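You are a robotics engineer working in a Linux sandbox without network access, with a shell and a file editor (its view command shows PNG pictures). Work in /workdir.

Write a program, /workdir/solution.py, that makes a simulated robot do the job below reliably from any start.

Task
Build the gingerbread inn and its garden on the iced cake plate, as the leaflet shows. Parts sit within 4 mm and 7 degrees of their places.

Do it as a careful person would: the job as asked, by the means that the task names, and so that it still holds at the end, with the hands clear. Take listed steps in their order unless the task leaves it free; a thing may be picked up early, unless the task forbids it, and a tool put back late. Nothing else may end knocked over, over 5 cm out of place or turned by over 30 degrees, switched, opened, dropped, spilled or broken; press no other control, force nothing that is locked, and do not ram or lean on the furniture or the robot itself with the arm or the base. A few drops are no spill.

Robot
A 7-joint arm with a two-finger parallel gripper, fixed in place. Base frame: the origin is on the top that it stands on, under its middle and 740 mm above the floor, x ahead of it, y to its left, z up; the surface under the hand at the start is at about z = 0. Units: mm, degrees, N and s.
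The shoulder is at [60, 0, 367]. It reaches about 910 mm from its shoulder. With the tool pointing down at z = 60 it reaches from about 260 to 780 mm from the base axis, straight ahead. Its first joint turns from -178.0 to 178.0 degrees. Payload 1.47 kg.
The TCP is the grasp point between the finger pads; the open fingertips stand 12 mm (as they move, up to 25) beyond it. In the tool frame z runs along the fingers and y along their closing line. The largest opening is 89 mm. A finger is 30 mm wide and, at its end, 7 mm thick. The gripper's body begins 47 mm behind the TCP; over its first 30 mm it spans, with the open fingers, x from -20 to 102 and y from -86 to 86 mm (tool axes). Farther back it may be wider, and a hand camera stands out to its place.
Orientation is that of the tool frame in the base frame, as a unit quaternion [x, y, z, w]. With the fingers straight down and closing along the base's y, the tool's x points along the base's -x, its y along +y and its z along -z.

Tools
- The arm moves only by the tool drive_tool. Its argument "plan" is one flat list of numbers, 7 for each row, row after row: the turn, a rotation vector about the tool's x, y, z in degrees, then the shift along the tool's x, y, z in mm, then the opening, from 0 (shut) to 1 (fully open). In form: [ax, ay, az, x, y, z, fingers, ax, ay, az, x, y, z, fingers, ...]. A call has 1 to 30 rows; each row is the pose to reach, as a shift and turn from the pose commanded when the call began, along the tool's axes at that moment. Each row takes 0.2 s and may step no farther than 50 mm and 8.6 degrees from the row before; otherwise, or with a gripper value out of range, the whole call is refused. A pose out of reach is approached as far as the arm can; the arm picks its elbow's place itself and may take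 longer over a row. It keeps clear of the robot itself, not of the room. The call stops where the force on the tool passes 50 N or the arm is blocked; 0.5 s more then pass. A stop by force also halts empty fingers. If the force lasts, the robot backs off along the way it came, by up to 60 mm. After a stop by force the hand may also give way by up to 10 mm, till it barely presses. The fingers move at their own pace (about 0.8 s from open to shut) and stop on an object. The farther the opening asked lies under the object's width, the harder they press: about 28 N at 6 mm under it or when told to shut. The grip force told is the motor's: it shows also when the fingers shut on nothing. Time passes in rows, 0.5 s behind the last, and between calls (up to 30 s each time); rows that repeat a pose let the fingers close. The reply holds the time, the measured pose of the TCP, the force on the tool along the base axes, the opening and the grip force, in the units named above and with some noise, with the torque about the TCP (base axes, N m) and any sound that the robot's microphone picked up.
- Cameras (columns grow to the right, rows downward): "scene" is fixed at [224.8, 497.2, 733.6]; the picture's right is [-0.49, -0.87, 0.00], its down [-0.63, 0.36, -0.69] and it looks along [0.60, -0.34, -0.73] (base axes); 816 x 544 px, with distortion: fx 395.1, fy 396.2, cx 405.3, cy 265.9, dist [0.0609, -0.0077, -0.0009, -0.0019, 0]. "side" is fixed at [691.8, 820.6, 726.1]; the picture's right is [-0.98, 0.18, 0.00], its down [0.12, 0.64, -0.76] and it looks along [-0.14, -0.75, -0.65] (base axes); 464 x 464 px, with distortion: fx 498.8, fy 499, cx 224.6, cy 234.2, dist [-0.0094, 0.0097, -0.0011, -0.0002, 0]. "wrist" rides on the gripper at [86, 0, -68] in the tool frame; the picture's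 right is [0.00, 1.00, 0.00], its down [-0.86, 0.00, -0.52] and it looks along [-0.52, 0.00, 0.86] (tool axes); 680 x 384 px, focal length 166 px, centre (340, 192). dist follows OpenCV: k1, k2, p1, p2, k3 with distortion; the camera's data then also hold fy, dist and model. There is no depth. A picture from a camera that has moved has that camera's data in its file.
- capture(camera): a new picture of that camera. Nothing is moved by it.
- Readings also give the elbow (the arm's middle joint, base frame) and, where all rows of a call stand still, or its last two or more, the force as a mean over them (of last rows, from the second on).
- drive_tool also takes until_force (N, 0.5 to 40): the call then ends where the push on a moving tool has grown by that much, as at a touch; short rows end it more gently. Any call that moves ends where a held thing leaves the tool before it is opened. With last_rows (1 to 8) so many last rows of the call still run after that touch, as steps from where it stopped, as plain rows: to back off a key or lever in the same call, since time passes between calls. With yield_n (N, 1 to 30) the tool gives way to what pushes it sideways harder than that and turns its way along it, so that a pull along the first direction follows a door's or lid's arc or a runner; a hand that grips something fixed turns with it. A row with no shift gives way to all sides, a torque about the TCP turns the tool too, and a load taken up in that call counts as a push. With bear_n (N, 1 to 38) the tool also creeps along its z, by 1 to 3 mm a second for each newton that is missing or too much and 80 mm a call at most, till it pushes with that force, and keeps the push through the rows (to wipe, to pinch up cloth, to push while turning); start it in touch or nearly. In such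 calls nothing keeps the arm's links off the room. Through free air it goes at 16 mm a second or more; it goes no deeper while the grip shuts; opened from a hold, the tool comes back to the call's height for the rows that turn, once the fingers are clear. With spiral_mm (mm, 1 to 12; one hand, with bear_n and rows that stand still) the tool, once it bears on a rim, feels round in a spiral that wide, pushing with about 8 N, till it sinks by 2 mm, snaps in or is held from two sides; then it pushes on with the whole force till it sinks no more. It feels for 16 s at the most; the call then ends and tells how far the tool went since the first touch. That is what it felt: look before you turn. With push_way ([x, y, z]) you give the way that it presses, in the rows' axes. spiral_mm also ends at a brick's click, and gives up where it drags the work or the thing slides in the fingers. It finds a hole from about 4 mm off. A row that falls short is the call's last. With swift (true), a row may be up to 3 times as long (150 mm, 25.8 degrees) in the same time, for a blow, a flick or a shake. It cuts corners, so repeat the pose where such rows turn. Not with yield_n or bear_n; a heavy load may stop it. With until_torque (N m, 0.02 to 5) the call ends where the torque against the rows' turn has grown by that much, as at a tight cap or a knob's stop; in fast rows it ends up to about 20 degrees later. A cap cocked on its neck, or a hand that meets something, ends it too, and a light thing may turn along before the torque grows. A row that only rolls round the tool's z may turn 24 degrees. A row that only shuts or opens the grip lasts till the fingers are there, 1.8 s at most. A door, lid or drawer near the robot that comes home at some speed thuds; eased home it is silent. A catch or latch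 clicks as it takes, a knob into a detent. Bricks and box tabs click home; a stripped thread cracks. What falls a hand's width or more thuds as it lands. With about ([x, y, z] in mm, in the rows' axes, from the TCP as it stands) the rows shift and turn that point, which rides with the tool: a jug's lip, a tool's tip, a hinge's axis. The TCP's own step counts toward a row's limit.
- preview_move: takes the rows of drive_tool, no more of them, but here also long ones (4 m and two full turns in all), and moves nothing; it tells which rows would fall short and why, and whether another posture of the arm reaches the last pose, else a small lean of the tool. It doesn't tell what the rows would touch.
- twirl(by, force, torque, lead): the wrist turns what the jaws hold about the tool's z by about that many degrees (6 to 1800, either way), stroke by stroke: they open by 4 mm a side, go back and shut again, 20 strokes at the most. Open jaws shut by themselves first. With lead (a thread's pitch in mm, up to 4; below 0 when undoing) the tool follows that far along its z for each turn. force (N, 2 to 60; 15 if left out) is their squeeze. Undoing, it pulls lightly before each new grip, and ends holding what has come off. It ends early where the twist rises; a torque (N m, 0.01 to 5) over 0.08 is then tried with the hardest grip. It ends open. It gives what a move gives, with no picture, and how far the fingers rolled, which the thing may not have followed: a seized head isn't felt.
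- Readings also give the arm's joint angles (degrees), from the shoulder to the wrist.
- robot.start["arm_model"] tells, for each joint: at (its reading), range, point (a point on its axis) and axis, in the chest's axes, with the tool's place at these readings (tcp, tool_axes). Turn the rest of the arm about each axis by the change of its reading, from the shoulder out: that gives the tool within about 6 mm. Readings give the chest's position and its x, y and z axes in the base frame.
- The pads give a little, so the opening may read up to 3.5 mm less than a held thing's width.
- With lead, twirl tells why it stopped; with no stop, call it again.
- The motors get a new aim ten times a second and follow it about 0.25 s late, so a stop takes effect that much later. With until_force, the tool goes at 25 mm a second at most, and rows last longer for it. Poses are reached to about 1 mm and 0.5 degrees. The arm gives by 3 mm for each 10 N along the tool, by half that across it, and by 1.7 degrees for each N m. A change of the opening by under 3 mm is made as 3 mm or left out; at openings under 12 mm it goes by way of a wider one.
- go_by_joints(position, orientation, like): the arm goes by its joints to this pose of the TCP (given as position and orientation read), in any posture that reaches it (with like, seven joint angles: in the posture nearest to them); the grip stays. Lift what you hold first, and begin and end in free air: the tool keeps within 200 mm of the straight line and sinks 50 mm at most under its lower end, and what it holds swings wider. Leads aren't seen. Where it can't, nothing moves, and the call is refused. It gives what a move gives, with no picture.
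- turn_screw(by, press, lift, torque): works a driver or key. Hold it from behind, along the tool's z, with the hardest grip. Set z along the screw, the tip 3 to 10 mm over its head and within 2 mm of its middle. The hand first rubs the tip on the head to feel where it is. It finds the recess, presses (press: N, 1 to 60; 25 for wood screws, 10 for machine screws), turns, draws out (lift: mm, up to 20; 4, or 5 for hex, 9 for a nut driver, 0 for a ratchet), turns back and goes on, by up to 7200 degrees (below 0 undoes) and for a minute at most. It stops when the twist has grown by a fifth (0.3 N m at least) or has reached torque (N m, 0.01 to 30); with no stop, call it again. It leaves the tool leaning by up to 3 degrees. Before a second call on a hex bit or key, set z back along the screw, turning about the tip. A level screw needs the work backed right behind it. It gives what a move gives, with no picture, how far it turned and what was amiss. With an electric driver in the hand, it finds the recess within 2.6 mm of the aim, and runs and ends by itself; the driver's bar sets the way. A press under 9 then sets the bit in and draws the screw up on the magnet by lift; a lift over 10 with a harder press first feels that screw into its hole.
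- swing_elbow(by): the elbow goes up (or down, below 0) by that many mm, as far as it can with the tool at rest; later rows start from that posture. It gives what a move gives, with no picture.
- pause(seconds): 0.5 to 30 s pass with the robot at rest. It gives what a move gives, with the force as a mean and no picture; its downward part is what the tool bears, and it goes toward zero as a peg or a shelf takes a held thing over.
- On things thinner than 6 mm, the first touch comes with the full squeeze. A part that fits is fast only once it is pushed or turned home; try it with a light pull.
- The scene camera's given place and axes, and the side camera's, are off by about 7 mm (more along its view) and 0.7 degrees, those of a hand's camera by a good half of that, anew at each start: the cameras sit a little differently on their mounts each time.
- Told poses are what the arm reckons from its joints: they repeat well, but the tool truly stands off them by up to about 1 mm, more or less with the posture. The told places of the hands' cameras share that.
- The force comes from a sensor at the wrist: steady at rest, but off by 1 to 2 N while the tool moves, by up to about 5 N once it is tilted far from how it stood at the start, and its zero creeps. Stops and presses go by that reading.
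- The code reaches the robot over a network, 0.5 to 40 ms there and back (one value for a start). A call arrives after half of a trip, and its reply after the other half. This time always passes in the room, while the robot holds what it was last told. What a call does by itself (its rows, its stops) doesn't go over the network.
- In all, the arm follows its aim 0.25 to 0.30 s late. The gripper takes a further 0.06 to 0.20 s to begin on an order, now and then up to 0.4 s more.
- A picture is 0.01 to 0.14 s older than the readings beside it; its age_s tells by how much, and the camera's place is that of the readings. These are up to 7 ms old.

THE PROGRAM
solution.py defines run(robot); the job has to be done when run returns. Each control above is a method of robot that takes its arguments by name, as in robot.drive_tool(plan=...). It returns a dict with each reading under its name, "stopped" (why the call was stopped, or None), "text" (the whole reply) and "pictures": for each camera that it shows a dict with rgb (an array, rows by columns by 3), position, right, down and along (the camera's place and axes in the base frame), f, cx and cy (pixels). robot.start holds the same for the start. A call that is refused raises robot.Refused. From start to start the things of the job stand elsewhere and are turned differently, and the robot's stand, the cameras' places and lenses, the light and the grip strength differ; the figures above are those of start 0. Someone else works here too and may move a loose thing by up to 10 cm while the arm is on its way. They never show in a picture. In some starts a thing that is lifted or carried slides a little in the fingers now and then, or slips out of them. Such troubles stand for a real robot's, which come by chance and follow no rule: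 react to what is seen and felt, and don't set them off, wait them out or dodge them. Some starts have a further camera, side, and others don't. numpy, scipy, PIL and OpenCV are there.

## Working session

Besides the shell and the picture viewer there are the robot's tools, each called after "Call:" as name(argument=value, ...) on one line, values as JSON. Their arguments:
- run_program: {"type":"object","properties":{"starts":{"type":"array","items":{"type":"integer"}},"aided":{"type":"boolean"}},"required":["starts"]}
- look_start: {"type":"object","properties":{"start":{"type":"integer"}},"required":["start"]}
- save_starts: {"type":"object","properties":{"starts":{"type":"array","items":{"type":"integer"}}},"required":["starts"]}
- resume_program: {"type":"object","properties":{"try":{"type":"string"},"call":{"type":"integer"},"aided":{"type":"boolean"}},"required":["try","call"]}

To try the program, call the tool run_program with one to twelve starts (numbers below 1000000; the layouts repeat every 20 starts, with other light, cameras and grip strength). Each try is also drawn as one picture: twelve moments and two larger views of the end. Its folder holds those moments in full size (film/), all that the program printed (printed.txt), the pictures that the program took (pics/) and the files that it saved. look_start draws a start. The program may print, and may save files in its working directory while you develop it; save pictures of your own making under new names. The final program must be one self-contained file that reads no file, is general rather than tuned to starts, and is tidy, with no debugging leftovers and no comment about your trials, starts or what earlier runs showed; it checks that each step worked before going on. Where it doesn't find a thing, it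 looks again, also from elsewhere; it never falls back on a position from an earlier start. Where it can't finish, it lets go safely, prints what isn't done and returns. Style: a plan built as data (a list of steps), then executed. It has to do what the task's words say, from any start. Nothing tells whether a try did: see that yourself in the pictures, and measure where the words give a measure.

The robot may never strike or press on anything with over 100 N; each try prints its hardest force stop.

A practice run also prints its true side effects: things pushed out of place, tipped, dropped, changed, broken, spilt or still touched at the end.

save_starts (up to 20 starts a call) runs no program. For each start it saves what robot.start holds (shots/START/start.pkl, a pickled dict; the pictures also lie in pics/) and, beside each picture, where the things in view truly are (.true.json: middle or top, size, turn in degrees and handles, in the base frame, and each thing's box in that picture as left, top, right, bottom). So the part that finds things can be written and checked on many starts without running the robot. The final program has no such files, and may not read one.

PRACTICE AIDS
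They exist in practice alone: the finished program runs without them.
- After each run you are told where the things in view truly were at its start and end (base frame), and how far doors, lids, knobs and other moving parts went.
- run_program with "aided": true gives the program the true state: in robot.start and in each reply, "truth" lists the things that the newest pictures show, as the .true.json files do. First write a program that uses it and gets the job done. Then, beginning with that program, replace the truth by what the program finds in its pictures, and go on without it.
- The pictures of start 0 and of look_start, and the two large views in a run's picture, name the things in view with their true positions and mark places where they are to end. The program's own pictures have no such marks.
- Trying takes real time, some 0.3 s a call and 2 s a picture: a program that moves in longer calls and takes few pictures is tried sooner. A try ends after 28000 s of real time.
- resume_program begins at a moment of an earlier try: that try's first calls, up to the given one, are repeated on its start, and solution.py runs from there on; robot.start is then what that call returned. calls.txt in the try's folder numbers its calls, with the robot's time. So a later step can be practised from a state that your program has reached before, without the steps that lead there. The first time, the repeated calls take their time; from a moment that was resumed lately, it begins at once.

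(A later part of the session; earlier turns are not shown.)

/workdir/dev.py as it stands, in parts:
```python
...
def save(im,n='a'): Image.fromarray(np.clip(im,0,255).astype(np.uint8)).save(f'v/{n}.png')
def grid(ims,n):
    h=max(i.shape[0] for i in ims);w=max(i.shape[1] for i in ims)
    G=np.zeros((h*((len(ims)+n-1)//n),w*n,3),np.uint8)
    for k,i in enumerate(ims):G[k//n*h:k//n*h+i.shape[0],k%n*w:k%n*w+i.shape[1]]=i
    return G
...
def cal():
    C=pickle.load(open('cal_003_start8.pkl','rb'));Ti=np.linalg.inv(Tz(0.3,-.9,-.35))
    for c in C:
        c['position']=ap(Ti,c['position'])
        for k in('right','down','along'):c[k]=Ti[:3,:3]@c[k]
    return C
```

```bash
cd /workdir && cat src/c_vis.py src/d_plan.py
```

```text
# ---------------------------------------------------------------- pictures

# Each stuff's colour as log(red / green), log(blue / green) and a scaled log of its brightness.
COLOURS = {
    "board": (-0.38, -0.03, 0.0), "icing": (0.03, -0.08, 0.3), "wood": (0.24, -0.45, 0.25),
    "path": (0.36, -0.72, 0.1), "biscuit": (0.66, -0.68, -0.1), "fir": (-0.55, -0.8, -0.1),
    "mint": (0.1, -0.12, 0.3), "red": (1.4, 0.0, 0.0), "yellow": (0.2, -1.6, 0.15),
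    "purple": (0.6, 0.85, -0.05), "orange": (0.8, -1.0, 0.1), "finger": (0.03, -0.08, -0.45),
    "other": (0.1, -0.15, 0.2),
}
STUFFS = list(COLOURS)
PALETTE = np.array([COLOURS[s] for s in STUFFS])


def tints(rgb):
    log = np.log(np.maximum(rgb, 0) + 8.0)
    return np.stack([log[..., 0] - log[..., 1], log[..., 2] - log[..., 1], 0.1 * log.sum(-1) - 1.4], -1)


class View:
    """A picture with its camera; pose is the camera's frame (right, down, along) in the work frame."""

    def __init__(self, picture, pose=None):
        self.rgb = np.asarray(picture["rgb"], np.float32)[..., :3]
        self.size = self.rgb.shape[1::-1]
        self.focal = np.array([picture["f"], picture.get("fy", picture["f"])], float)
        self.centre = np.array([picture["cx"], picture["cy"]], float) - 0.5
        self.dist = np.array(picture["dist"], float) if picture.get("dist") is not None else None
        self.told = shift(*picture["position"])
        axes = np.array([picture["right"], picture["down"], picture["along"]]).T
        self.told[:3, :3] = Rotation.from_matrix(axes).as_matrix()
        self.pose = self.told if pose is None else pose
        grid = np.dstack(np.meshgrid(np.arange(self.size[0]), np.arange(self.size[1]))).astype(np.float32)
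        self.rays = ((grid - self.centre) / self.focal).astype(np.float32)
        if self.dist is not None:
            goal = self.rays.copy()
            for _ in range(6):
                self.rays += goal - self.bend(self.rays)

    def bend(self, q):
        k1, k2, p1, p2, k3 = self.dist
        x, y = q[..., 0], q[..., 1]
        r2 = np.minimum(x * x + y * y, 2.5)
        gain = 1 + r2 * (k1 + r2 * (k2 + r2 * k3))
        return np.stack([x * gain + 2 * p1 * x * y + p2 * (r2 + 2 * x * x),
                         y * gain + p1 * (r2 + 2 * y * y) + 2 * p2 * x * y], -1)

    def pixels(self, points):
        """Pixels of points given in the camera's frame."""
        q = points[..., :2] / np.maximum(points[..., 2:], 1e-3)
        return (q if self.dist is None else self.bend(q)) * self.focal + self.centre

    def project(self, points):
        return self.pixels(apply(inv(self.pose), points))

    def inside(self, uv, margin=1):
        return ((uv >= margin) & (uv <= np.array(self.size) - 1 - margin)).all(-1)

    def sample(self, uv, image=None):
        flat = uv.reshape(-1, uv.shape[-2], 2).astype(np.float32)
        image = self.rgb if image is None else image
        out = cv2.remap(image, flat, None, cv2.INTER_LINEAR, borderMode=cv2.BORDER_REPLICATE)
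        return out.reshape(uv.shape[:-1] + image.shape[2:])

    def clip(self, polygon):
        """The part of a polygon (camera's frame) that lies in the picture's pyramid."""
        wide, high = 1.05 * np.array(self.size) / 2 / self.focal + 0.05
        for plane in ((1, 0, wide), (-1, 0, wide), (0, 1, high), (0, -1, high)):
            side = polygon @ plane
            if (side > 0).all():
                continue
            kept = []
            for i in range(len(polygon)):
                if side[i - 1] * side[i] < 0:
                    kept.append(polygon[i - 1] + (polygon[i] - polygon[i - 1]) * side[i - 1] / (side[i - 1] - side[i]))
                if side[i] > 0:
                    kept.append(polygon[i])
            if len(kept) < 3:
                return None
            polygon = np.array(kept)
        return polygon

    def draw(self, bodies):
        """For each pixel the number of the body that shows there (or -1), and 1 / depth."""
        label = np.full(self.size[::-1], -1, np.int16)
        near = np.zeros(self.size[::-1], np.float32)
        back = inv(self.pose)
        for number, body in enumerate(bodies):
            T, shape = back @ body.pose, body.shape
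            points = apply(T, shape.points)
            uv = self.pixels(points)
            seen = self.inside(uv, -10) & (points[:, 2] > 1)
            if not seen.any() and (points[:, 2].max() < 1 or np.ptp(shape.points, axis=0).max() < 70):
                continue
            normals = shape.normals @ T[:3, :3].T
            reach = (normals * apply(T, shape.anchors)).sum(1)
            for k in np.flatnonzero(reach < -1e-3):
                face = shape.faces[k]
                corners = uv[face]
                if not seen[face].all() or (self.dist is not None and np.ptp(corners, axis=0).max() > 120):
                    polygon = self.clip(points[face])
                    if polygon is None:
                        continue
                    polygon = np.linspace(polygon, np.roll(polygon, -1, 0), 6, False, axis=1).reshape(-1, 3)
                    corners = self.pixels(polygon)
                x0, y0 = np.maximum(corners.min(0).astype(int), 0)
                x1, y1 = np.minimum(corners.max(0).astype(int) + 2, self.size)
                if x1 <= x0 or y1 <= y0:
                    continue
                mask = np.zeros((y1 - y0, x1 - x0), np.uint8)
                cv2.fillPoly(mask, [np.rint((corners - (x0, y0)) * 16).astype(np.int32)], 1, cv2.LINE_8, 4)
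                n = normals[k] / reach[k]
                depth = np.minimum(self.rays[y0:y1, x0:x1] @ n[:2].astype(np.float32) + n[2],
                                   1 / max(points[face, 2].min(), 1))
                front = (mask > 0) & (depth > near[y0:y1, x0:x1])
                near[y0:y1, x0:x1][front] = depth[front]
                label[y0:y1, x0:x1][front] = number
        return label, near


def lookup(image, uv):
    x = np.clip(np.rint(uv[..., 0]).astype(int), 0, image.shape[1] - 1)
    y = np.clip(np.rint(uv[..., 1]).astype(int), 0, image.shape[0] - 1)
    return image[y, x]


class Edges:
    """Points on a body's visible edges in one view, each with the edge that the picture shows near it."""

    def __init__(self, view, bodies, number, drawn, reach, creases=False, spacing=3.0):
        self.view, self.body = view, bodies[number]
        self.expected = 0
        self.points = np.zeros((0, 3))
        if self.lay_out(bodies, number, drawn, creases, spacing):
            self.search(reach)

    def lay_out(self, bodies, number, drawn, creases, spacing):
        view, shape = self.view, self.body.shape
        label, near = drawn
        T = inv(view.pose) @ self.body.pose
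        eye = inv(T)[:3, 3]
        facing = (shape.normals * (eye - shape.anchors)).sum(1) > 0
        left, right = facing[shape.edges[:, 2]], facing[shape.edges[:, 3]]
        chosen = (left != right) | (left & right & shape.creased & creases)
        edges, rim, left = shape.edges[chosen], (left != right)[chosen], left[chosen]
        ends = np.where(left[:, None], edges[:, :2], edges[:, 1::-1])
        a, b = shape.points[ends[:, 0]], shape.points[ends[:, 1]]
        pa, pb = apply(T, a), apply(T, b)
        length = np.minimum(norm(view.pixels(pa) - view.pixels(pb), axis=1), 500)
        counts = (length / spacing + 0.7).astype(int)
        which = np.repeat(np.arange(len(edges)), counts)
        if not len(which):
            return False
        share = (np.arange(len(which)) - (np.cumsum(counts) - counts)[which] + 0.5) / counts[which]
        seen = pa[which] + (pb - pa)[which] * share[:, None]
        uv = view.pixels(seen)
        along = view.pixels(seen + 1e-3 * (pb - pa)[which]) - uv
        along /= np.maximum(norm(along, axis=1), 1e-9)[:, None]
        out = np.c_[-along[:, 1], along[:, 0]]
        keep = view.inside(uv, 5) & (seen[:, 2] > 15)
        keep &= (lookup(label, uv - 1.5 * out) == number) & (lookup(label, uv - 0.4 * out) == number)
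        beyond = lookup(label, uv + 2 * out)
        farthest = np.minimum(lookup(near, uv + 1.5 * out), lookup(near, uv))
        keep &= farthest * (0.975 * seen[:, 2] - 1) < 1
        stuffs = np.array([STUFFS.index(b.stuff) for b in bodies] + [-1])
        keep &= (stuffs[beyond] == stuffs[lookup(label, uv + 3.2 * out)]) & (beyond >= 0)
        keep &= stuffs[beyond] != STUFFS.index("other")
        self.step = PALETTE[stuffs[beyond]] - PALETTE[stuffs[number]]
        self.plain = norm(self.step, axis=1) < 0.2
        keep &= np.where(self.plain, creases, rim[which])
        self.ends, self.share = ends[which][keep], share[keep]
        self.points = (a[which] + (b - a)[which] * share[:, None])[keep]
        self.uv, self.out, self.step, self.plain = uv[keep], out[keep], self.step[keep], self.plain[keep]
        self.expected = int((~self.plain).sum())
        return keep.any()

    def search(self, reach):
        """Finds the colour step by its hue, then places it to a fraction of a pixel by its steepest rise."""
        view, rows = self.view, np.arange(len(self.points))
        along = self.out[:, ::-1] * (1, -1)

        def profiles(middle, offsets):
            line = middle[:, None] + offsets[:, None] * self.out[:, None]
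            return sum(view.sample(line + k * along[:, None]) for k in (-1, 0, 1)) / 3

        offsets = np.arange(-reach - 1.5, reach + 1.6, 0.5)
        tint = tints(profiles(self.uv, offsets))
        change = tint[:, 6:] - tint[:, :-6]
        size = np.maximum(norm(self.step, axis=1), 0.2)[:, None]
        rise = (change * self.step[:, None]).sum(-1) / size
        astray = np.sqrt(np.maximum((change ** 2).sum(-1) - rise ** 2, 0))
        score = (np.minimum(rise, 1.3 * size) - 0.4 * astray) / size
        best = np.argmax(score * (1 - 0.3 * (offsets[3:-3] / reach) ** 2), 1)
        found = self.plain | (score[rows, best] > 0.3)
        middle = self.uv + np.where(self.plain, 0, offsets[3:-3][best])[:, None] * self.out

        offsets = np.arange(-2.5, 2.51, 0.25)
        line = profiles(middle, offsets)
        contrast = line[:, -4:].mean(1) - line[:, :4].mean(1)
        size = np.maximum(norm(contrast, axis=1), 1e-6)
        level = (line * contrast[:, None]).sum(-1) / size[:, None]
        slope = level[:, 4:] - level[:, :-4]
        peak = 2 + np.argmax(slope[:, 2:-2], 1)
        top = slope[rows, peak]
        weight = np.maximum(slope - 0.4 * top[:, None], 0) * (abs(np.arange(slope.shape[1]) - peak[:, None]) <= 4)
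        place = (weight * offsets[2:-2]).sum(1) / np.maximum(weight.sum(1), 1e-6)
        found &= top > np.where(self.plain, 9, 5)
        self.seen = (middle + place[:, None] * self.out)[found]
        for name in ("points", "out", "plain", "ends", "share"):
            setattr(self, name, getattr(self, name)[found])

    def misfit(self, body_in_camera):
        """Pixels from each edge point to the edge seen, for the body at that pose in the camera's frame."""
        if not len(self.points):
            return np.zeros(0)
        return ((self.view.pixels(apply(body_in_camera, self.points)) - self.seen) * self.out).sum(1)


def solve(misfit, spread, start, tolerance, rounds=4):
    """Robust least squares. misfit(x) is in pixels; spread is how far each x is expected to lie from 0."""
    x, spread = np.array(start, float), np.asarray(spread, float)
    for _ in range(rounds):
        r = misfit(x)
        J = np.array([(misfit(x + 1e-3 * e) - r) / 1e-3 for e in np.eye(len(x))]).T
        dx = np.zeros(len(x))
        for _ in range(6):
            w = 1 / (1 + ((r + J @ dx) / tolerance) ** 2) ** 2 / tolerance ** 2
            H = J.T @ (J * w[:, None]) + np.diag(spread ** -2)
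            dx = -np.linalg.solve(H, J.T @ (w * r) + x / spread ** 2)
        x += dx
        if abs(dx).max() < 0.02:
            break
    return x, H


# ---------------------------------------------------------------- reach, room and grips

ARM_SPAN, WRIST_BACK, WRIST_SIDE = 648.8, 246.8, 76.0
DOWN = turn("y", 180)
CLOUDS = {}


def cloud(shape):
    """Points strewn over a solid's surface."""
    if shape not in CLOUDS:
        step = 3.0 if np.ptp(shape.points, axis=0).max() < 200 else 8.0
        points = [np.linspace(shape.points[a], shape.points[b], 2 + int(norm(shape.points[a] - shape.points[b]) / step))
                  for a, b in shape.edges[:, :2]]
        for face, n in zip(shape.faces, shape.normals):
            corners = shape.points[face]
            u = np.cross(n, np.eye(3)[np.argmin(abs(n))])
            axes = np.array([u, np.cross(n, u)]) / norm(u)
            flat = (corners - corners[0]) @ axes.T / step
            low = np.floor(flat.min(0))
            if np.ptp(flat, axis=0).min() > 2.5:
                mask = np.zeros((np.ceil(flat.max(0)) - low + 1).astype(int)[::-1], np.uint8)
                cv2.fillPoly(mask, [np.rint((flat - low) * 16).astype(np.int32)], 1, cv2.LINE_8, 4)
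                inner = np.argwhere(cv2.erode(mask, np.ones((3, 3)), borderValue=0))[:, ::-1]
                points.append(corners[0] + (inner + low) * step @ axes)
        points = np.vstack(points)
        CLOUDS[shape] = points[np.unique(np.rint(points / 1.5), axis=0, return_index=True)[1]]
    return CLOUDS[shape]


def clouds(bodies):
    return np.vstack([apply(b.pose, cloud(b.shape)) for b in bodies if b.name != "table"])


def room_left(tool, opening, points):
    """By how much the hand keeps more than its due room from the points (below 0: too near)."""
    boxes = hand_boxes(opening)
    p = apply(inv(tool), points)
    p = p[(abs(p[:, 1]) < 100) & (p[:, 2] < 35) & (p[:, 2] > -310) & (p[:, 0] > -70) & (p[:, 0] < 120)]
    if not len(p):
        return 8.0
    gaps = np.maximum(boxes[:, None, 0:6:2] - p, p - boxes[:, None, 1:6:2])
    distance = norm(np.maximum(gaps, 0), axis=2) + np.minimum(gaps.max(2), 0)
    return min(8.0, (distance.min(1) - boxes[:, 6]).min())


class Reach:
    """What the arm can reach, in the work frame."""

    def __init__(self, shoulder):
        self.shoulder = np.asarray(shoulder, float)

    def outward(self, position, axis):
        """The way from the shoulder to the wrist: its part along the tool's axis and its part across."""
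        way = position - WRIST_BACK * axis - self.shoulder
        return way @ axis, way - (way @ axis) * axis

    def spare(self, tool):
        along, across = self.outward(tool[:3, 3], tool[:3, 2])
        span = np.hypot(along, norm(across) - WRIST_SIDE)
        return min(ARM_SPAN - span, norm(across) - 120, norm((tool[:3, 3] - self.shoulder)[:2]) - 150)

    def roll(self, tool):
        """The last joint's angle with the elbow up: 0 where the camera is on the far side."""
        across = self.outward(tool[:3, 3], tool[:3, 2])[1]
        return np.degrees(np.arctan2(-across @ tool[:3, 1], across @ tool[:3, 0]))

    def posed(self, position, axis, roll):
        across = self.outward(position, axis)[1]
        T = shift(*position)
        x = across / norm(across)
        T[:3, :3] = np.c_[x, np.cross(axis, x), axis]
        return T @ turn("z", roll)

    def between(self, A, B, share):
        """A pose on the straight way from A to B that never takes the last joint through its limit."""
        axis = (1 - share) * A[:3, 2] + share * B[:3, 2]
        return self.posed((1 - share) * A[:3, 3] + share * B[:3, 3], axis / norm(axis),
                          (1 - share) * self.roll(A) + share * self.roll(B))

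    def strain(self, tools):
        """A cost for poses near the arm's limits; infinite beyond them."""
        spare, roll = min(self.spare(T) for T in tools), max(abs(self.roll(T)) for T in tools)
        if spare < 4 or roll > 155:
            return np.inf
        return max(0, 30 - spare) ** 2 / 40 + max(0, roll - 115) ** 2 / 100


def silhouette(kind):
    """The part as the finger pads meet it: points 1.5 mm apart in its x and z."""
    outline = OUTLINES.get(kind) or {"gumdrop": mirrored([(9, 0), (9, 12)]), "stick": mirrored([(4.5, 0), (4.5, 60)]),
                                     "ridge": mirrored([(57, -1.5), (57, 1.5)])}[kind]
    outline = np.array(outline, np.float32)
    grid = np.array([(x, z) for x in np.arange(-89.25, 90, 1.5) for z in np.arange(-0.75, 125, 1.5)])
    return grid[[cv2.pointPolygonTest(outline, (float(x), float(z)), False) > 0 for x, z in grid]]


def grip_at(kind, x, z, lean, flip):
    """The tool in the part's frame, with the middle of the fingertips at x, z."""
    return shift(x, 0, z) @ turn("y", lean) @ turn("z", 180 * flip) @ DOWN @ shift(0, 0, -fingertip(WIDTHS[kind]))


GRIPS = {}


def grips(kind):
    """Ways to hold a part by its faces, best first: cost and the tool in the part's frame."""
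    if kind in GRIPS:
        return GRIPS[kind]
    flesh = silhouette(kind)
    middle, half, top = flesh.mean(0), flesh[:, 0].max(), flesh[:, 1].max()
    enough = {"gumdrop": 60, "stick": 150, "ridge": 80, "split fir": 330, "sign": 450}.get(kind, 480)
    xs = {"gumdrop": np.arange(-9, 10, 3), "stick": np.arange(-9, 10, 3)}.get(kind, np.arange(-60, 61, 6))
    zs = {"gumdrop": np.arange(6.5, 14, 1.0), "ridge": np.arange(-4, 4, 1.0)}.get(kind, np.arange(top - 36, top - 6, 3.0))
    found = []
    for lean in range(-60, 61, 6):
        s, c = np.sin(np.radians(lean)), np.cos(np.radians(lean))
        for x, z in itertools.product(xs[abs(xs) < half + 6], zs):
            across, depth = ((flesh - (x, z)) @ [[c, s], [-s, c]]).T
            between = abs(across) < 14.5
            touched = between & (depth > 1) & (depth < 36)
            area = touched.sum() * 2.25
            if area < 0.55 * enough or (depth[abs(across) < 22] > 44).any():
                continue
            centre = flesh[touched].mean(0)
            cost = (abs(lean) / 4 + (lean / 16) ** 2 + abs(centre[0] - middle[0]) / 4 + abs(across[touched].mean()) / 3
                    + 25 * max(0, 1 - area / enough) + max(0, area / enough - 1.25) * 4)
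            found += [(cost, grip_at(kind, x, z, lean, flip)) for flip in (0, 1)]
    GRIPS[kind] = sorted(found, key=lambda g: g[0])
    return GRIPS[kind]


def spins(kind):
    """Turns after which a part looks the same."""
    if kind in ("gumdrop", "stick"):
        return [turn("z", a) for a in range(0, 360, 15)]
    return [np.eye(4), turn("z", 180)]


def raised(T, by):
    return shift(0, 0, by) @ T


def backed(T, by):
    return T @ shift(0, 0, -by)


def let_go_at(kind, place, grip, second):
    """Where a part is when the fingers open. A roof is let go with its top a little lifted, the second one
    by the finger's thickness; the long stick is let go just over its groove."""
    if kind == "roof":
        inner = -4.0 * np.sign(place[2, 1])
        return place @ shift(0, inner, 0) @ turn("x", np.sign(inner) * (9.5 if second else 2.0)) @ shift(0, -inner, 0)
    if kind == "ridge":
        tip = fingertip(WIDTHS[kind])
        return raised(place, 2.0 - apply(grip, [(-15, 0, tip), (15, 0, tip)])[:, 2].min())
    return place


def openings(kind):
    """The fingers' opening for going over a part, and for letting go of it."""
    return WIDTHS[kind] + 14, WIDTHS[kind] + (5 if kind == "roof" else 7)


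def choose_grip(reach, kind, source, place, before, after, second=False):
    """The best grip that takes a part from source to place: (cost, tool at the pick, grip, place as turned).
    before and after are the points that the hand must keep off, at the pick and at the place."""
    wide, ajar = openings(kind)
    before = before[norm(before - source[:3, 3], axis=1) < 420]
    after = after[norm(after - place[:3, 3], axis=1) < 420]
    best = (np.inf, None, None, None)

    def cheapest(options, limit, opening, points):
        chosen = (limit, None)
        for strain, spin, tools in sorted(options, key=lambda o: o[0]):
            if strain >= chosen[0]:
                break
            room = 8.0
            for T in tools:
                room = min(room, room_left(T, opening, points))
                if room < 0:
                    break
            cost = strain + max(0, 3 - room)
            if room >= 0 and cost < chosen[0]:
                chosen = (cost, spin)
        return chosen

    for cost, grip in grips(kind):
        if cost >= best[0] - 0.5:
            break
        picks, drops = [], []
        for spin in spins(kind):
            T = source @ spin @ grip
            tools = [T, raised(T, 25), raised(T, 70)]
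            picks.append((reach.strain(tools), spin, tools))
        if not np.isfinite(min(o[0] for o in picks)):
            continue
        for spin in spins(kind):
            T = let_go_at(kind, place @ spin, grip, second) @ grip
            tools = [T, raised(T, 25), raised(T, 70), backed(T, 30)]
            drops.append((reach.strain(tools), spin, tools))
        drop_cost, drop_spin = cheapest(drops, best[0] - cost - min(o[0] for o in picks), ajar, after)
        if drop_spin is None:
            continue
        pick_cost, pick_spin = cheapest(picks, best[0] - cost - drop_cost, wide, before)
        if pick_spin is not None:
            best = (cost + pick_cost + drop_cost, source @ pick_spin @ grip, grip, place @ drop_spin)
    return best


def surroundings(base):
    """Points for where the leaflet may stand and for the robot's own stand."""
    x, z = np.meshgrid(np.arange(-330, 380, 12.0), np.arange(0, 272, 10.0))
    leaflet = np.c_[x.ravel(), 130 + 0.577 * z.ravel(), z.ravel()]
    x, y = np.meshgrid(np.arange(-120, 190, 12.0), np.arange(-150, 151, 12.0))
    return np.vstack([leaflet, apply(base, np.c_[x.ravel(), y.ravel(), np.full(x.size, 100.0)])])
```

```bash
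cd /workdir && cat dev.py load.py t.py xbase.py x1.py
```

```text
import json,glob,pickle,os,numpy as np,cv2
from PIL import Image
from scipy.spatial.transform import Rotation as Rot
np.set_printoptions(precision=2,suppress=True,linewidth=170)
STARTS=[s for s in range(20) if s!=9]
def start(s): return pickle.load(open(f'shots/{s}/start.pkl','rb'))
def things(s):
    ths={}
    for f in glob.glob(f'shots/{s}/pics/*.true.json'):
        for th in json.load(open(f))['things']: ths[(th['name'],tuple(th['centre']))]=th
    return list(ths.values())
def Tz(x,y,a,z=0):
    T=np.eye(4);T[:3,:3]=Rot.from_euler('z',a,degrees=True).as_matrix();T[:3,3]=x,y,z;return T
def plateT(s):
    pl=[t for t in things(s) if 'plate' in t['name']][0]
    return Tz(*pl['centre'][:2],pl['yaw'])
def ap(T,p): return np.asarray(p,float)@T[:3,:3].T+T[:3,3]
def proj(c,P):
    P=np.asarray(P,float)-c['position'];R=np.array([c['right'],c['down'],c['along']])
    q=P@R.T;x=q[...,0]/q[...,2];y=q[...,1]/q[...,2]
    if 'dist' in c:
        k1,k2,p1,p2,k3=c['dist'];r2=x*x+y*y;g=1+r2*(k1+r2*(k2+r2*k3))
        x,y=x*g+2*p1*x*y+p2*(r2+2*x*x),y*g+p1*(r2+2*y*y)+2*p2*x*y
    return np.stack([c['f']*x+c['cx'],c.get('fy',c['f'])*y+c['cy']],-1)
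def loadpic(p):
    c=json.load(open(p[:-4]+'.json'));c['rgb']=np.array(Image.open(p).convert('RGB'))
    for k in('position','right','down','along'):c[k]=np.array(c[k])
    return c
def ortho(c,T,o,u,v,w,h,res,interp=cv2.INTER_CUBIC):
    U,V=np.meshgrid((np.arange(int(w/res))+.5)*res,(np.arange(int(h/res))+.5)*res)
    P=np.array(o,float)+U[...,None]*np.array(u,float)+V[...,None]*np.array(v,float)
    m=(proj(c,ap(T,P))-0.5).astype(np.float32)
    return cv2.remap(c['rgb'],m[...,0],m[...,1],interp)
def save(im,n='a'): Image.fromarray(np.clip(im,0,255).astype(np.uint8)).save(f'v/{n}.png')
def grid(ims,n):
    h=max(i.shape[0] for i in ims);w=max(i.shape[1] for i in ims)
    G=np.zeros((h*((len(ims)+n-1)//n),w*n,3),np.uint8)
    for k,i in enumerate(ims):G[k//n*h:k//n*h+i.shape[0],k%n*w:k%n*w+i.shape[1]]=i
    return G
def og(c,o,u,v,w,h,res,step=10,T=np.eye(4),gain=1.):
    im=np.clip(ortho(c,T,o,u,v,w,h,res)*float(gain),0,255).astype(np.uint8)
    iu=int(np.argmax(np.abs(u)));iv=int(np.argmax(np.abs(v)))
    for a in range(int(np.ceil(min(o[iu],o[iu]+w*u[iu])/step))*step,int(max(o[iu],o[iu]+w*u[iu]))+1,step):
        X=int(round((a-o[iu])/u[iu]/res-.5))
        cv2.putText(im,str(a),(X-10,11),0,.38,(255,255,0),1)
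        for b in range(int(np.ceil(min(o[iv],o[iv]+h*v[iv])/step))*step,int(max(o[iv],o[iv]+h*v[iv]))+1,step):
            Y=int(round((b-o[iv])/v[iv]/res-.5));cv2.drawMarker(im,(X,Y),(0,255,255),cv2.MARKER_CROSS,5,1)
            if X<step/res: cv2.putText(im,str(b),(0,Y+4),0,.38,(255,255,0),1)
    return im
def cal():
    C=pickle.load(open('cal_003_start8.pkl','rb'));Ti=np.linalg.inv(Tz(0.3,-.9,-.35))
    for c in C:
        c['position']=ap(Ti,c['position'])
        for k in('right','down','along'):c[k]=Ti[:3,:3]@c[k]
    return C
from dev import *
import glob as _g
for _f in sorted(_g.glob('src/*.py')): exec(compile(open(_f).read(),_f,'exec'))
from load import *
import time,sys
fixed=clouds(plate_solids()+board_solids());print(len(fixed))
for s in map(int,sys.argv[1:]):
    K=inv(plateT(s));reach=Reach(apply(K,[60,0,367]));env=np.vstack([fixed,surroundings(K)]);parts=kit_parts();print('== start',s,reach.shoulder)
    for no,kind,stuff,places in LEAFLET:
        mine=[p for p in parts if p.kind==kind and p.stuff==stuff];out=[]
        for order in itertools.permutations(places):
            t=time.time();row=[]
            for k,(p,pl) in enumerate(zip(mine,order)):
                pts=np.vstack([env,clouds([q for q in parts if q is not p])])
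                c,T,G,pl2=choose_grip(reach,kind,p.pose,pl,pts,pts,k>0);p.pose=pl
                if T is None: row.append('NONE');continue
                U=pl2@G;tip=apply(G,[0,0,fingertip(8)])
                row.append(f'c{c:.0f} x{tip[0]:.0f} z{tip[2]:.0f} l{np.degrees(np.arcsin(-G[0,2])):.0f} sp{reach.spare(T):.0f}/{reach.spare(U):.0f} r{reach.roll(T):.0f}/{reach.roll(U):.0f}')
            out.append(' ; '.join(row)+f' ({time.time()-t:.1f}s)')
            for p in mine:p.pose=p.home
        for p,pl in zip(mine,places):p.pose=pl
        print(f'{kind:11s}',' || '.join(out))
import numpy as np, pickle, time
from scipy.spatial.transform import Rotation as Rot
np.set_printoptions(precision=2,suppress=True,linewidth=170)
def mk(R,p):
    T=np.eye(4);T[:3,:3]=R;T[:3,3]=p;return T
def rot(ax,a): return Rot.from_euler(ax,a,degrees=True).as_matrix()
def down(yaw=0,pitch=0,roll=0):
    return rot('z',yaw)@np.diag([-1.,1,-1])@rot('y',pitch)@rot('x',roll)
def pose(r): return mk(Rot.from_quat(r['orientation']).as_matrix(),r['position'])
inv=np.linalg.inv
class X:
    def __init__(s,robot):
        s.r=robot;s.cmd=pose(robot.start);s.g=1.;s.log=[];s.last=robot.start
        pl=[t for t in robot.start['truth'] if 'plate' in t['name']]
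        if pl: s.P=mk(rot('z',pl[0]['yaw']),[*pl[0]['centre'][:2],0])
    def rows(s,Ts,g=None,**k):
        if g is not None:s.g=g
        plan=[]
        for T in Ts:
            D=inv(s.cmd)@T
            plan+=[*np.degrees(Rot.from_matrix(D[:3,:3]).as_rotvec()),*D[:3,3],s.g]
        r=s.r.drive_tool(plan=[float(v) for v in plan],**k)
        e=inv(Ts[-1])@pose(r)
        short=np.linalg.norm(e[:3,3])>6 or np.linalg.norm(Rot.from_matrix(e[:3,:3]).as_rotvec())>.05
        if short or r['stopped']: print(r['text'])
        s.cmd=Ts[-1] if not (r['stopped'] or short) else pose(r)
        s.last=r
        e=inv(Ts[-1])@pose(r)
        print('t',r['t'],'at',(inv(s.P)@pose(r))[:3,3],'err',e[:3,3],np.degrees(Rot.from_matrix(e[:3,:3]).as_rotvec()),'F',r['contact_force'],'w',r['grip_width'],r['gripper_force'],r['stopped'],r['joint angles'])
        return r
    def go(s,R,p,g=None,step=40,hold=1,**k):
        T=s.P@mk(R,p);A=s.cmd
        rv=Rot.from_matrix(A[:3,:3].T@T[:3,:3]).as_rotvec();d=T[:3,3]-A[:3,3]
        n=max(1,int(np.ceil(max(np.linalg.norm(d)/step,np.degrees(np.linalg.norm(rv))/8))))
        Ts=[mk(A[:3,:3]@Rot.from_rotvec(rv*i/n).as_matrix(),A[:3,3]+d*i/n) for i in range(1,n+1)]+[T]*hold
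        for i in range(0,len(Ts),30): r=s.rows(Ts[i:i+30],g,**k)
        return r
    def cam(s,R,c,**k):
        return s.go(R,np.array(c)-R@[86,0,-68],**k)
    def shot(s,name,cam='wrist'):
        r=s.r.capture(camera=cam);r['name']=name;r['read']={k:v for k,v in s.last.items() if k!='pictures'};r['cmd']=s.cmd;r['P']=s.P;s.log.append(r)
        pickle.dump(s.log,open('log.pkl','wb'));return r
def run(robot):
    x=X(robot)
    p=(inv(x.P)@x.cmd)[:3,3]
    x.go(down(0),[p[0],0,330])
    x.go(down(90,-30),[0,60,300])
    def leaf(cx,s,d=102):
        x.cam(down(90,-60),[cx,152-0.028*cx+.5*s-.866*d,4+.866*s+.5*d]);x.shot('leaf')
    for cx in(-40,60,160,260): leaf(cx,195)
    for cx in(260,160,60,-40): leaf(cx,125 if cx>100 else 110)
    for cx in(-40,30,95): leaf(cx,35)
    leaf(95,125);leaf(240,125)
    x.go(down(90,-30),[100,60,300])
    x.go(down(0,0),[0,0,250])
    # plate with camera on -x side
    for cx,cy in((-130,50),(-60,50),(40,50),(40,-20),(40,-90),(-60,-90),(-130,-90),(-130,-20)):
        x.cam(down(0,0),[cx,cy,150]) if cx>-100 else x.cam(down(0,0),[cx,cy,165]);x.shot('plate0')
    x.go(down(0,0),[100,-20,200])
    for cy in(90,40,-20,-70,-170):
        x.cam(down(0,0),[140,cy,210 if cy>-100 else 180]);x.shot('right0')
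    x.go(down(0,0),[0,-100,250])
    for cy in(-140,-90,-35,15,68):
        x.cam(down(0,0),[-400,cy,250]);x.shot('left0')
    x.go(down(90,0),[-100,-20,250])
    x.go(down(180,0),[-100,-20,250])
    for cy in(68,15,-35,-90,-140):
        x.cam(down(180,-20),[-60,cy,130]);x.shot('left180')
    for cy in(-140,-90,-35,15,68):
        x.cam(down(180,0),[-190,cy,250]);x.shot('left180')
    x.go(down(180,0),[0,-20,250])
    for cx,cy in((130,50),(50,50),(50,-60),(130,-60)):
        x.cam(down(180,0),[cx,cy,165]);x.shot('plate180')
    x.go(down(90,0),[0,-20,250])
    for cx in(-120,-40,40,120):
        x.cam(down(90,0),[cx,-110,135]);x.shot('plate90')
    for cx in(120,60,0,-60,-120):
        x.cam(down(90,0),[cx,-200,175]);x.shot('plate90')
    x.cam(down(90,-15),[-280,-290,200])
    x.cam(down(90,-30),[-280,-310,100]);x.shot('wall')
    x.cam(down(90,0),[-280,-230,230]);x.shot('wall')
    x.cam(down(90,0),[-280,-140,230]);x.shot('wall')
    x.cam(down(90,0),[-280,-60,260]);x.shot('wall')
    x.cam(down(90,0),[0,-60,260])
    for cx,cy,cz in((230,-130,170),(230,-70,200),(230,-20,210),(320,-20,210),(320,-90,170),(280,-200,150)):
        x.cam(down(90,5),[cx,cy,cz]);x.shot('right90')
    x.cam(down(90,0),[0,-60,330])
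    for g in(.8,.6,.45,.3,.2,.1,0):
        x.rows([x.cmd]*3,g);x.shot('finger')
```

View /workdir/start0/pics/000_scene.png

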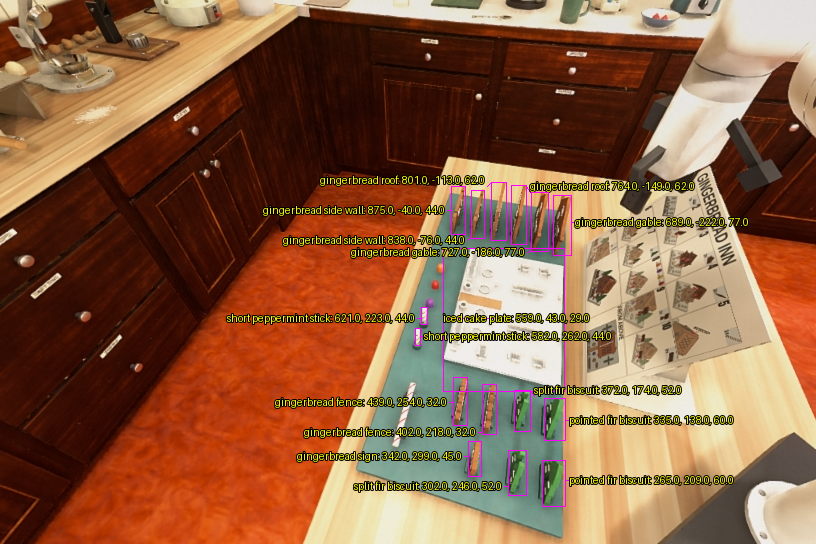

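View /workdir/start0/pics/000_wrist.png

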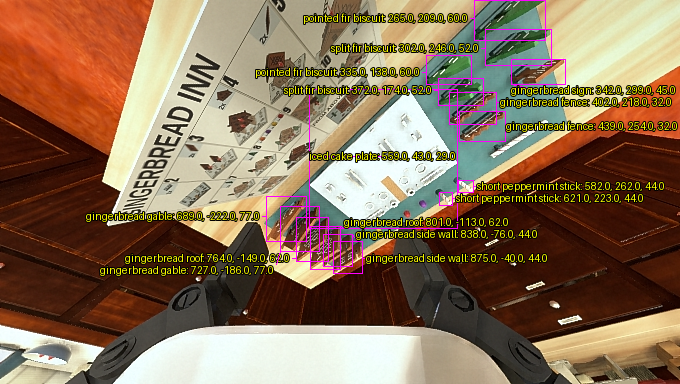

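```bash
cd /workdir && cat mfit.py; ls runs/003_start8 runs/003_start8/pics | head -100; cat shots/0/pics/*scene*.true.json | head -c 2500
```

```text
from dev import *
exec(open('src/a_geo.py').read()+open('src/c_vis.py').read())
P=dict(bx0=-385,bx1=385,by0=-212,by1=112,bz=14,pz=29,px=160,py=112,pw=13,py1=-16,pathz=29.3,ix=159,iy=111,mz=27,mz0=24,
 wl=65,wh=60,ws=45,wsw=4.8,wsd=30,gw=75,gs=55,gsw=4.8,gsd=30.5,gh=125,ge=62,gex=75,l1x=82,l1z=69.5,l2x=89,l2z=64,l3z=49,rl=62.5,rh=96,
 f1=7,f2x=18.5,f2z=32,f3x=24,f4x=14,f4z=55,f5x=18,f6x=10,fsw=4.8,fsd=38,fh=92,fv=28,s1=21,s2z=35,s3=7,s4z=21,s5=13,s5z=10,sh=61,t=4,
 hh=10,hg=4.6,ht=4,gr=9.5,gr2=9,gz2=12,gh2=20,sr=4.5,lr=5.5,ll=55,lz=29,
 wx=55,wy=36,wrl=35,wrg=4.7,wrt=5,wrh=9,wsg=66,wsh=8,wsl=6,
 tx=125,ty=57,t0=12,t1=29,trg=4.7,trt=5,trh=10,tsg=31,tsh=10,tsl=6,
 ex=92,ey=-95,erl=30,erg=4.7,ert=5,erh=8,esg=41,esh=8,esl=6,
 nx=128,ny=-40,nrl=11,nrg=4.7,nrt=5,nrh=10,nsg=14,nsh=10,nsl=6,ch=2.5,cw=1.8,st=4,
 r1x=36,r2x=88,ry=-56.5,ro=14,ri=10,rz=5,kx=29,ky=-95,ko=10,ki=5.5,kz=14,kc=2.5)
POS=dict(wall0=(-281.5,-165.5),wall1=(-281.5,-113.5),roof0=(-281,-61.5),roof1=(-281,-9.5),gable0=(-280.5,42.5),gable1=(-280.5,94.5),
 split0=(225,39.5),split1=(325,39.5),point0=(225,91.5),point1=(325,91.5),fence0=(235,-64.5),fence1=(235,-12.5),sign=(335,-27),
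 yellow=(-135,-170),orange=(-80,-170),red=(-25,-170),purple=(30,-170),stick0=(85,-170),stick1=(140,-170),ridge=(285,-170))
for k,v in POS.items(): P[k+'.x'],P[k+'.y']=v
HL=dict(wall=30,roof=30,gable=30,split=20,point=28,fence=30,sign=12)
for k,v in HL.items(): P['h'+k]=v
import os,json
if os.path.exists('P.json'): P.update(json.load(open('P.json')))
class D(dict):
    __getattr__=dict.__getitem__
def model(P):
    p=D(P);B=[];I=np.eye(4)
    def add(n,s,st,T=I):B.append(Body(n,s,st,T))
    add('table',box(-480,480,-240,140,-5,0),'wood')
    add('board',box(p.bx0,p.bx1,p.by0,p.by1,0,p.bz),'board')
    add('plate',box(-p.px,p.px,-p.py,p.py,p.mz0,p.mz),'icing');add('plate',box(-p.ix,p.ix,-p.iy,p.iy,p.mz,p.pz),'icing')
    add('path',box(-p.pw,p.pw,-111,p.py1,p.pz,p.pathz),'path')
    c=1.5
    fir=[(30,0),(30,p.f1),(p.f2x,p.f2z),(p.f3x,p.f2z),(p.f4x,p.f4z),(p.f5x,p.f4z),(p.f6x,76)]
    O=dict(wall=[(p.wl,0),(p.wl,p.wh),(p.ws+p.wsw+c,p.wh),(p.ws+p.wsw,p.wh-2*c),(p.ws+p.wsw,p.wsd),(p.ws-p.wsw,p.wsd),(p.ws-p.wsw,p.wh-2*c),(p.ws-p.wsw-c,p.wh)],
     roof=[(p.rl,0),(p.rl,p.rh)],
     gable=[(p.gs-p.gsw-c,0),(p.gs-p.gsw,2*c),(p.gs-p.gsw,p.gsd),(p.gs+p.gsw,p.gsd),(p.gs+p.gsw,2*c),(p.gs+p.gsw+c,0),(p.gw,0),(p.gw,p.l3z),(p.l2x,p.l2z),(p.l1x,p.l1z),(p.gex,p.ge),(0,p.gh)],
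     split=fir+[(p.fsw+c,76),(p.fsw,76-2*c),(p.fsw,p.fsd)],point=[(p.fsw,p.fsd),(p.fsw,2*c),(p.fsw+c,0)]+fir+[(0,p.fh)],
     fence=[(40,0),(40,p.fv),(32,36),(24,p.fv),(16,36),(8,p.fv),(0,36)],sign=[(p.s5,0),(p.s5,p.s5z),(p.s3,p.s4z),(p.s3,p.s2z),(p.s1,p.s2z),(p.s1,p.sh)])
    S={k:slab(mirrored(o),-p.t,p.t) for k,o in O.items()}
    gum=lathe([(p.gr,0),(p.gr2,p.gz2)]+[(p.gr2*np.cos(a),p.gz2+(p.gh2-p.gz2)*np.sin(a)) for a in np.radians([25,50,72])])
    for n in POS:
        k=n.rstrip('01');T=shift(P[n+'.x'],P[n+'.y'],14)
        if k in S:
            add(n,S[k],'fir' if k in('split','point') else 'biscuit',T)
            h=P['h'+k]
            add('h'+n,box(-h,h,p.hg,p.hg+p.ht,0,p.hh),'board',T);add('h'+n,box(-h,h,-p.hg-p.ht,-p.hg,0,p.hh),'board',T)
        elif k=='stick': add(n,lathe([(p.sr,0),(p.sr,60)]),'mint',T);add('h'+n,lathe([(9.5,0),(9.5,12)]),'board',T)
        elif k=='ridge': add(n,lathe([(p.lr,-p.ll),(p.lr,p.ll)]),'mint',shift(P[n+'.x'],P[n+'.y'],p.lz)@turn('y',90))
        else: add(n,gum,k,T)
    def rail(T,g,t,h,y0,y1):
        s=slab([(g,0),(g+t,0),(g+t,h),(g+p.cw,h),(g,h-p.ch)],y0,y1)
        add('rail',s,'icing',T);add('rail',s,'icing',T@turn('z',180))
    def seat(k,T,spans):
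        for a,b in spans: rail(T,P[k+'rg'],P[k+'rt'],P[k+'rh'],a,b)
        rail(T@turn('z',90),P[k+'sg'],p.st,P[k+'sh'],-P[k+'sl'],P[k+'sl'])
    for s in(-1,1):
        seat('w',shift(s*p.wx,p.wy,p.pz),[(-p.wrl,p.wrl)])
        seat('t',shift(s*p.tx,p.ty,p.pz),[(p.t0,p.t1),(-p.t1,-p.t0)])
        seat('e',shift(s*p.ex,p.ey,p.pz)@turn('z',90),[(-p.erl,p.erl)])
        for x in(p.r1x,p.r2x): add('ring',lathe([(p.ro,0),(p.ro,p.rz),(p.ri+1.5,p.rz),(p.ri,p.rz-2),(p.ri,.1)]),'icing',shift(s*x,p.ry,p.pz))
        add('sock',lathe([(p.ko,0),(p.ko,p.kz),(p.ki+p.kc,p.kz),(p.ki,p.kz-4),(p.ki,.1)]),'icing',shift(s*p.kx,p.ky,p.pz))
    seat('n',shift(p.nx,p.ny,p.pz)@turn('z',90),[(-p.nrl,p.nrl)])
    return B
def overlay(v,B,k=2,gain=1.2,cre=True):
    dr=v.draw(B);im=cv2.resize(np.clip(v.rgb*gain,0,255).astype(np.uint8),None,fx=k,fy=k,interpolation=cv2.INTER_CUBIC)
    for i,b in enumerate(B):
        if b.name=='table':continue
        e=Edges.__new__(Edges);e.view=v;e.body=b
        if e.lay_out(B,i,dr,cre,2.):
            for u in e.uv: cv2.circle(im,(int((u[0]+.5)*k),int((u[1]+.5)*k)),0,(255,0,255) if b.stuff in('icing','mint','red') else (0,255,255),-1)
    return im

MOUNT=shift(85.9,0,-68.4);MOUNT[:3,:3]=Rot.from_matrix(np.array([[0,1,0],[-.8563,0,-.5165],[-.5165,0,.8563]]).T).as_matrix()
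def tipz(w): return -30.3+np.sqrt(55**2-(w/2-10)**2)
def hand(T,w):
    t=tipz(w);B=[]
    for a in(0,180):
        F=T@turn('z',a)
        B.append(Body('f',box(-17,17,w/2-1.5,w/2+10,t-45,t+1.5),'other',F))
        B.append(Body('f',box(-17,17,w/2,w/2+45,-70,t-36),'other',F))
    B.append(Body('f',box(-20,17,-80,80,-80,-41),'other',T))
    return B
runs/003_start8:
calls.txt
film
film.png
log.pkl
pics
printed.txt
solution.py

runs/003_start8/pics:
000_scene.json
000_scene.png
000_side.json
000_side.png
000_wrist.json
000_wrist.png
005_wrist.json
005_wrist.png
007_wrist.json
007_wrist.png
009_wrist.json
009_wrist.png
011_wrist.json
011_wrist.png
014_wrist.json
014_wrist.png
016_wrist.json
016_wrist.png
018_wrist.json
018_wrist.png
020_wrist.json
020_wrist.png
023_wrist.json
023_wrist.png
025_wrist.json
025_wrist.png
027_wrist.json
027_wrist.png
029_wrist.json
029_wrist.png
032_wrist.json
032_wrist.png
037_wrist.json
037_wrist.png
039_wrist.json
039_wrist.png
041_wrist.json
041_wrist.png
044_wrist.json
044_wrist.png
046_wrist.json
046_wrist.png
048_wrist.json
048_wrist.png
050_wrist.json
050_wrist.png
052_wrist.json
052_wrist.png
056_wrist.json
056_wrist.png
058_wrist.json
058_wrist.png
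061_wrist.json
061_wrist.png
063_wrist.json
063_wrist.png
065_wrist.json
065_wrist.png
069_wrist.json
069_wrist.png
071_wrist.json
071_wrist.png
073_wrist.json
073_wrist.png
076_wrist.json
076_wrist.png
078_wrist.json
078_wrist.png
083_wrist.json
083_wrist.png
085_wrist.json
085_wrist.png
087_wrist.json
087_wrist.png
090_wrist.json
090_wrist.png
092_wrist.json
092_wrist.png
094_wrist.json
094_wrist.png
096_wrist.json
096_wrist.png
099_wrist.json
099_wrist.png
101_wrist.json
101_wrist.png
103_wrist.json
103_wrist.png
107_wrist.json
107_wrist.png
{"time_s": 0.0, "things": [{"name": "iced cake plate", "centre": [559.0, 43.0, 29.0], "size": [320.0, 224.0, 29.0], "yaw": 135.0, "tilt": 0, "foot_top_z": [14.0, 43.0], "box": [443, 248, 564, 391]}, {"name": "gingerbread side wall", "centre": [838.0, -76.0, 44.0], "size": [130.0, 8.0, 60.0], "yaw": 135.0, "tilt": 0, "foot_top_z": [14.0, 74.0], "box": [471, 190, 484, 238]}, {"name": "gingerbread gable", "centre": [689.0, -222.0, 77.0], "size": [178.0, 8.0, 125.0], "yaw": 135.0, "tilt": 0, "foot_top_z": [14.0, 139.0], "box": [553, 195, 571, 255]}, {"name": "gingerbread roof", "centre": [764.0, -149.0, 62.0], "size": [125.0, 8.0, 96.0], "yaw": 135.0, "tilt": 0, "foot_top_z": [14.0, 110.0], "box": [511, 185, 526, 244]}, {"name": "split fir biscuit", "centre": [372.0, 174.0, 52.0], "size": [60.0, 8.0, 76.0], "yaw": 135.0, "tilt": 0, "foot_top_z": [14.0, 90.0], "box": [514, 390, 530, 431]}, {"name": "pointed fir biscuit", "centre": [335.0, 138.0, 60.0], "size": [60.0, 8.0, 92.0], "yaw": 135.0, "tilt": 0, "foot_top_z": [14.0, 106.0], "box": [544, 398, 565, 440]}, {"name": "gingerbread fence", "centre": [402.0, 218.0, 32.0], "size": [80.0, 8.0, 36.0], "yaw": 135.0, "tilt": 0, "foot_top_z": [14.0, 50.0], "box": [482, 384, 496, 434]}, {"name":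 "gingerbread side wall", "centre": [875.0, -40.0, 44.0], "size": [130.0, 8.0, 60.0], "yaw": 135.0, "tilt": 0, "foot_top_z": [14.0, 74.0], "box": [451, 186, 465, 234]}, {"name": "gingerbread gable", "centre": [727.0, -186.0, 77.0], "size": [178.0, 8.0, 125.0], "yaw": 135.0, "tilt": 0, "foot_top_z": [14.0, 139.0], "box": [531, 192, 548, 251]}, {"name": "gingerbread roof", "centre": [801.0, -113.0, 62.0], "size": [125.0, 8.0, 96.0], "yaw": 135.0, "tilt": 0, "foot_top_z": [14.0, 110.0], "box": [491, 182, 506, 240]}, {"name": "split fir biscuit", "centre": [302.0, 246.0, 52.0], "size": [60.0, 8.0, 76.0], "yaw": 135.0, "tilt": 0, "foot_top_z": [14.0, 90.0], "box": [508, 450, 526, 495]}, {"name": "pointed fir biscuit", "centre": [265.0, 209.0, 60.0], "size": [60.0, 8.0, 92.0], "yaw": 135.0, "tilt": 0, "foot_top_z": [14.0, 106.0], "box": [542, 460, 565, 506]}, {"name": "gingerbread fence", "centre": [439.0, 254.0, 32.0], "size": [80.0, 8.0, 36.0], "yaw": 135.0, "tilt": 0, "foot_top_z": [14.0, 50.0], "box": [453, 377, 467, 425]}, {"name": "gingerbread sign", "centre": [342.0, 299.0, 45.0], "size": [42.0, 8.0, 61.0], "yaw": 135.0, "tilt": 0, "foot_top_z": [14.0, 75.0], "box": [468, 441, 481, 476]}, {"name": "short peppermint stick", "ce
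```

```bash
cd /workdir && cat > t3.py <<'E'
from dev import *
C=cal()
print(len(C))
ims=[C[i]['rgb'] for i in (1,2,5,6,9,10)]
save(grid(ims,2),'a')
ims=[C[i]['rgb'] for i in (14,15,16,17,18,19)]
save(grid(ims,2),'b')
E
python3 t3.py
```

```text
64
```

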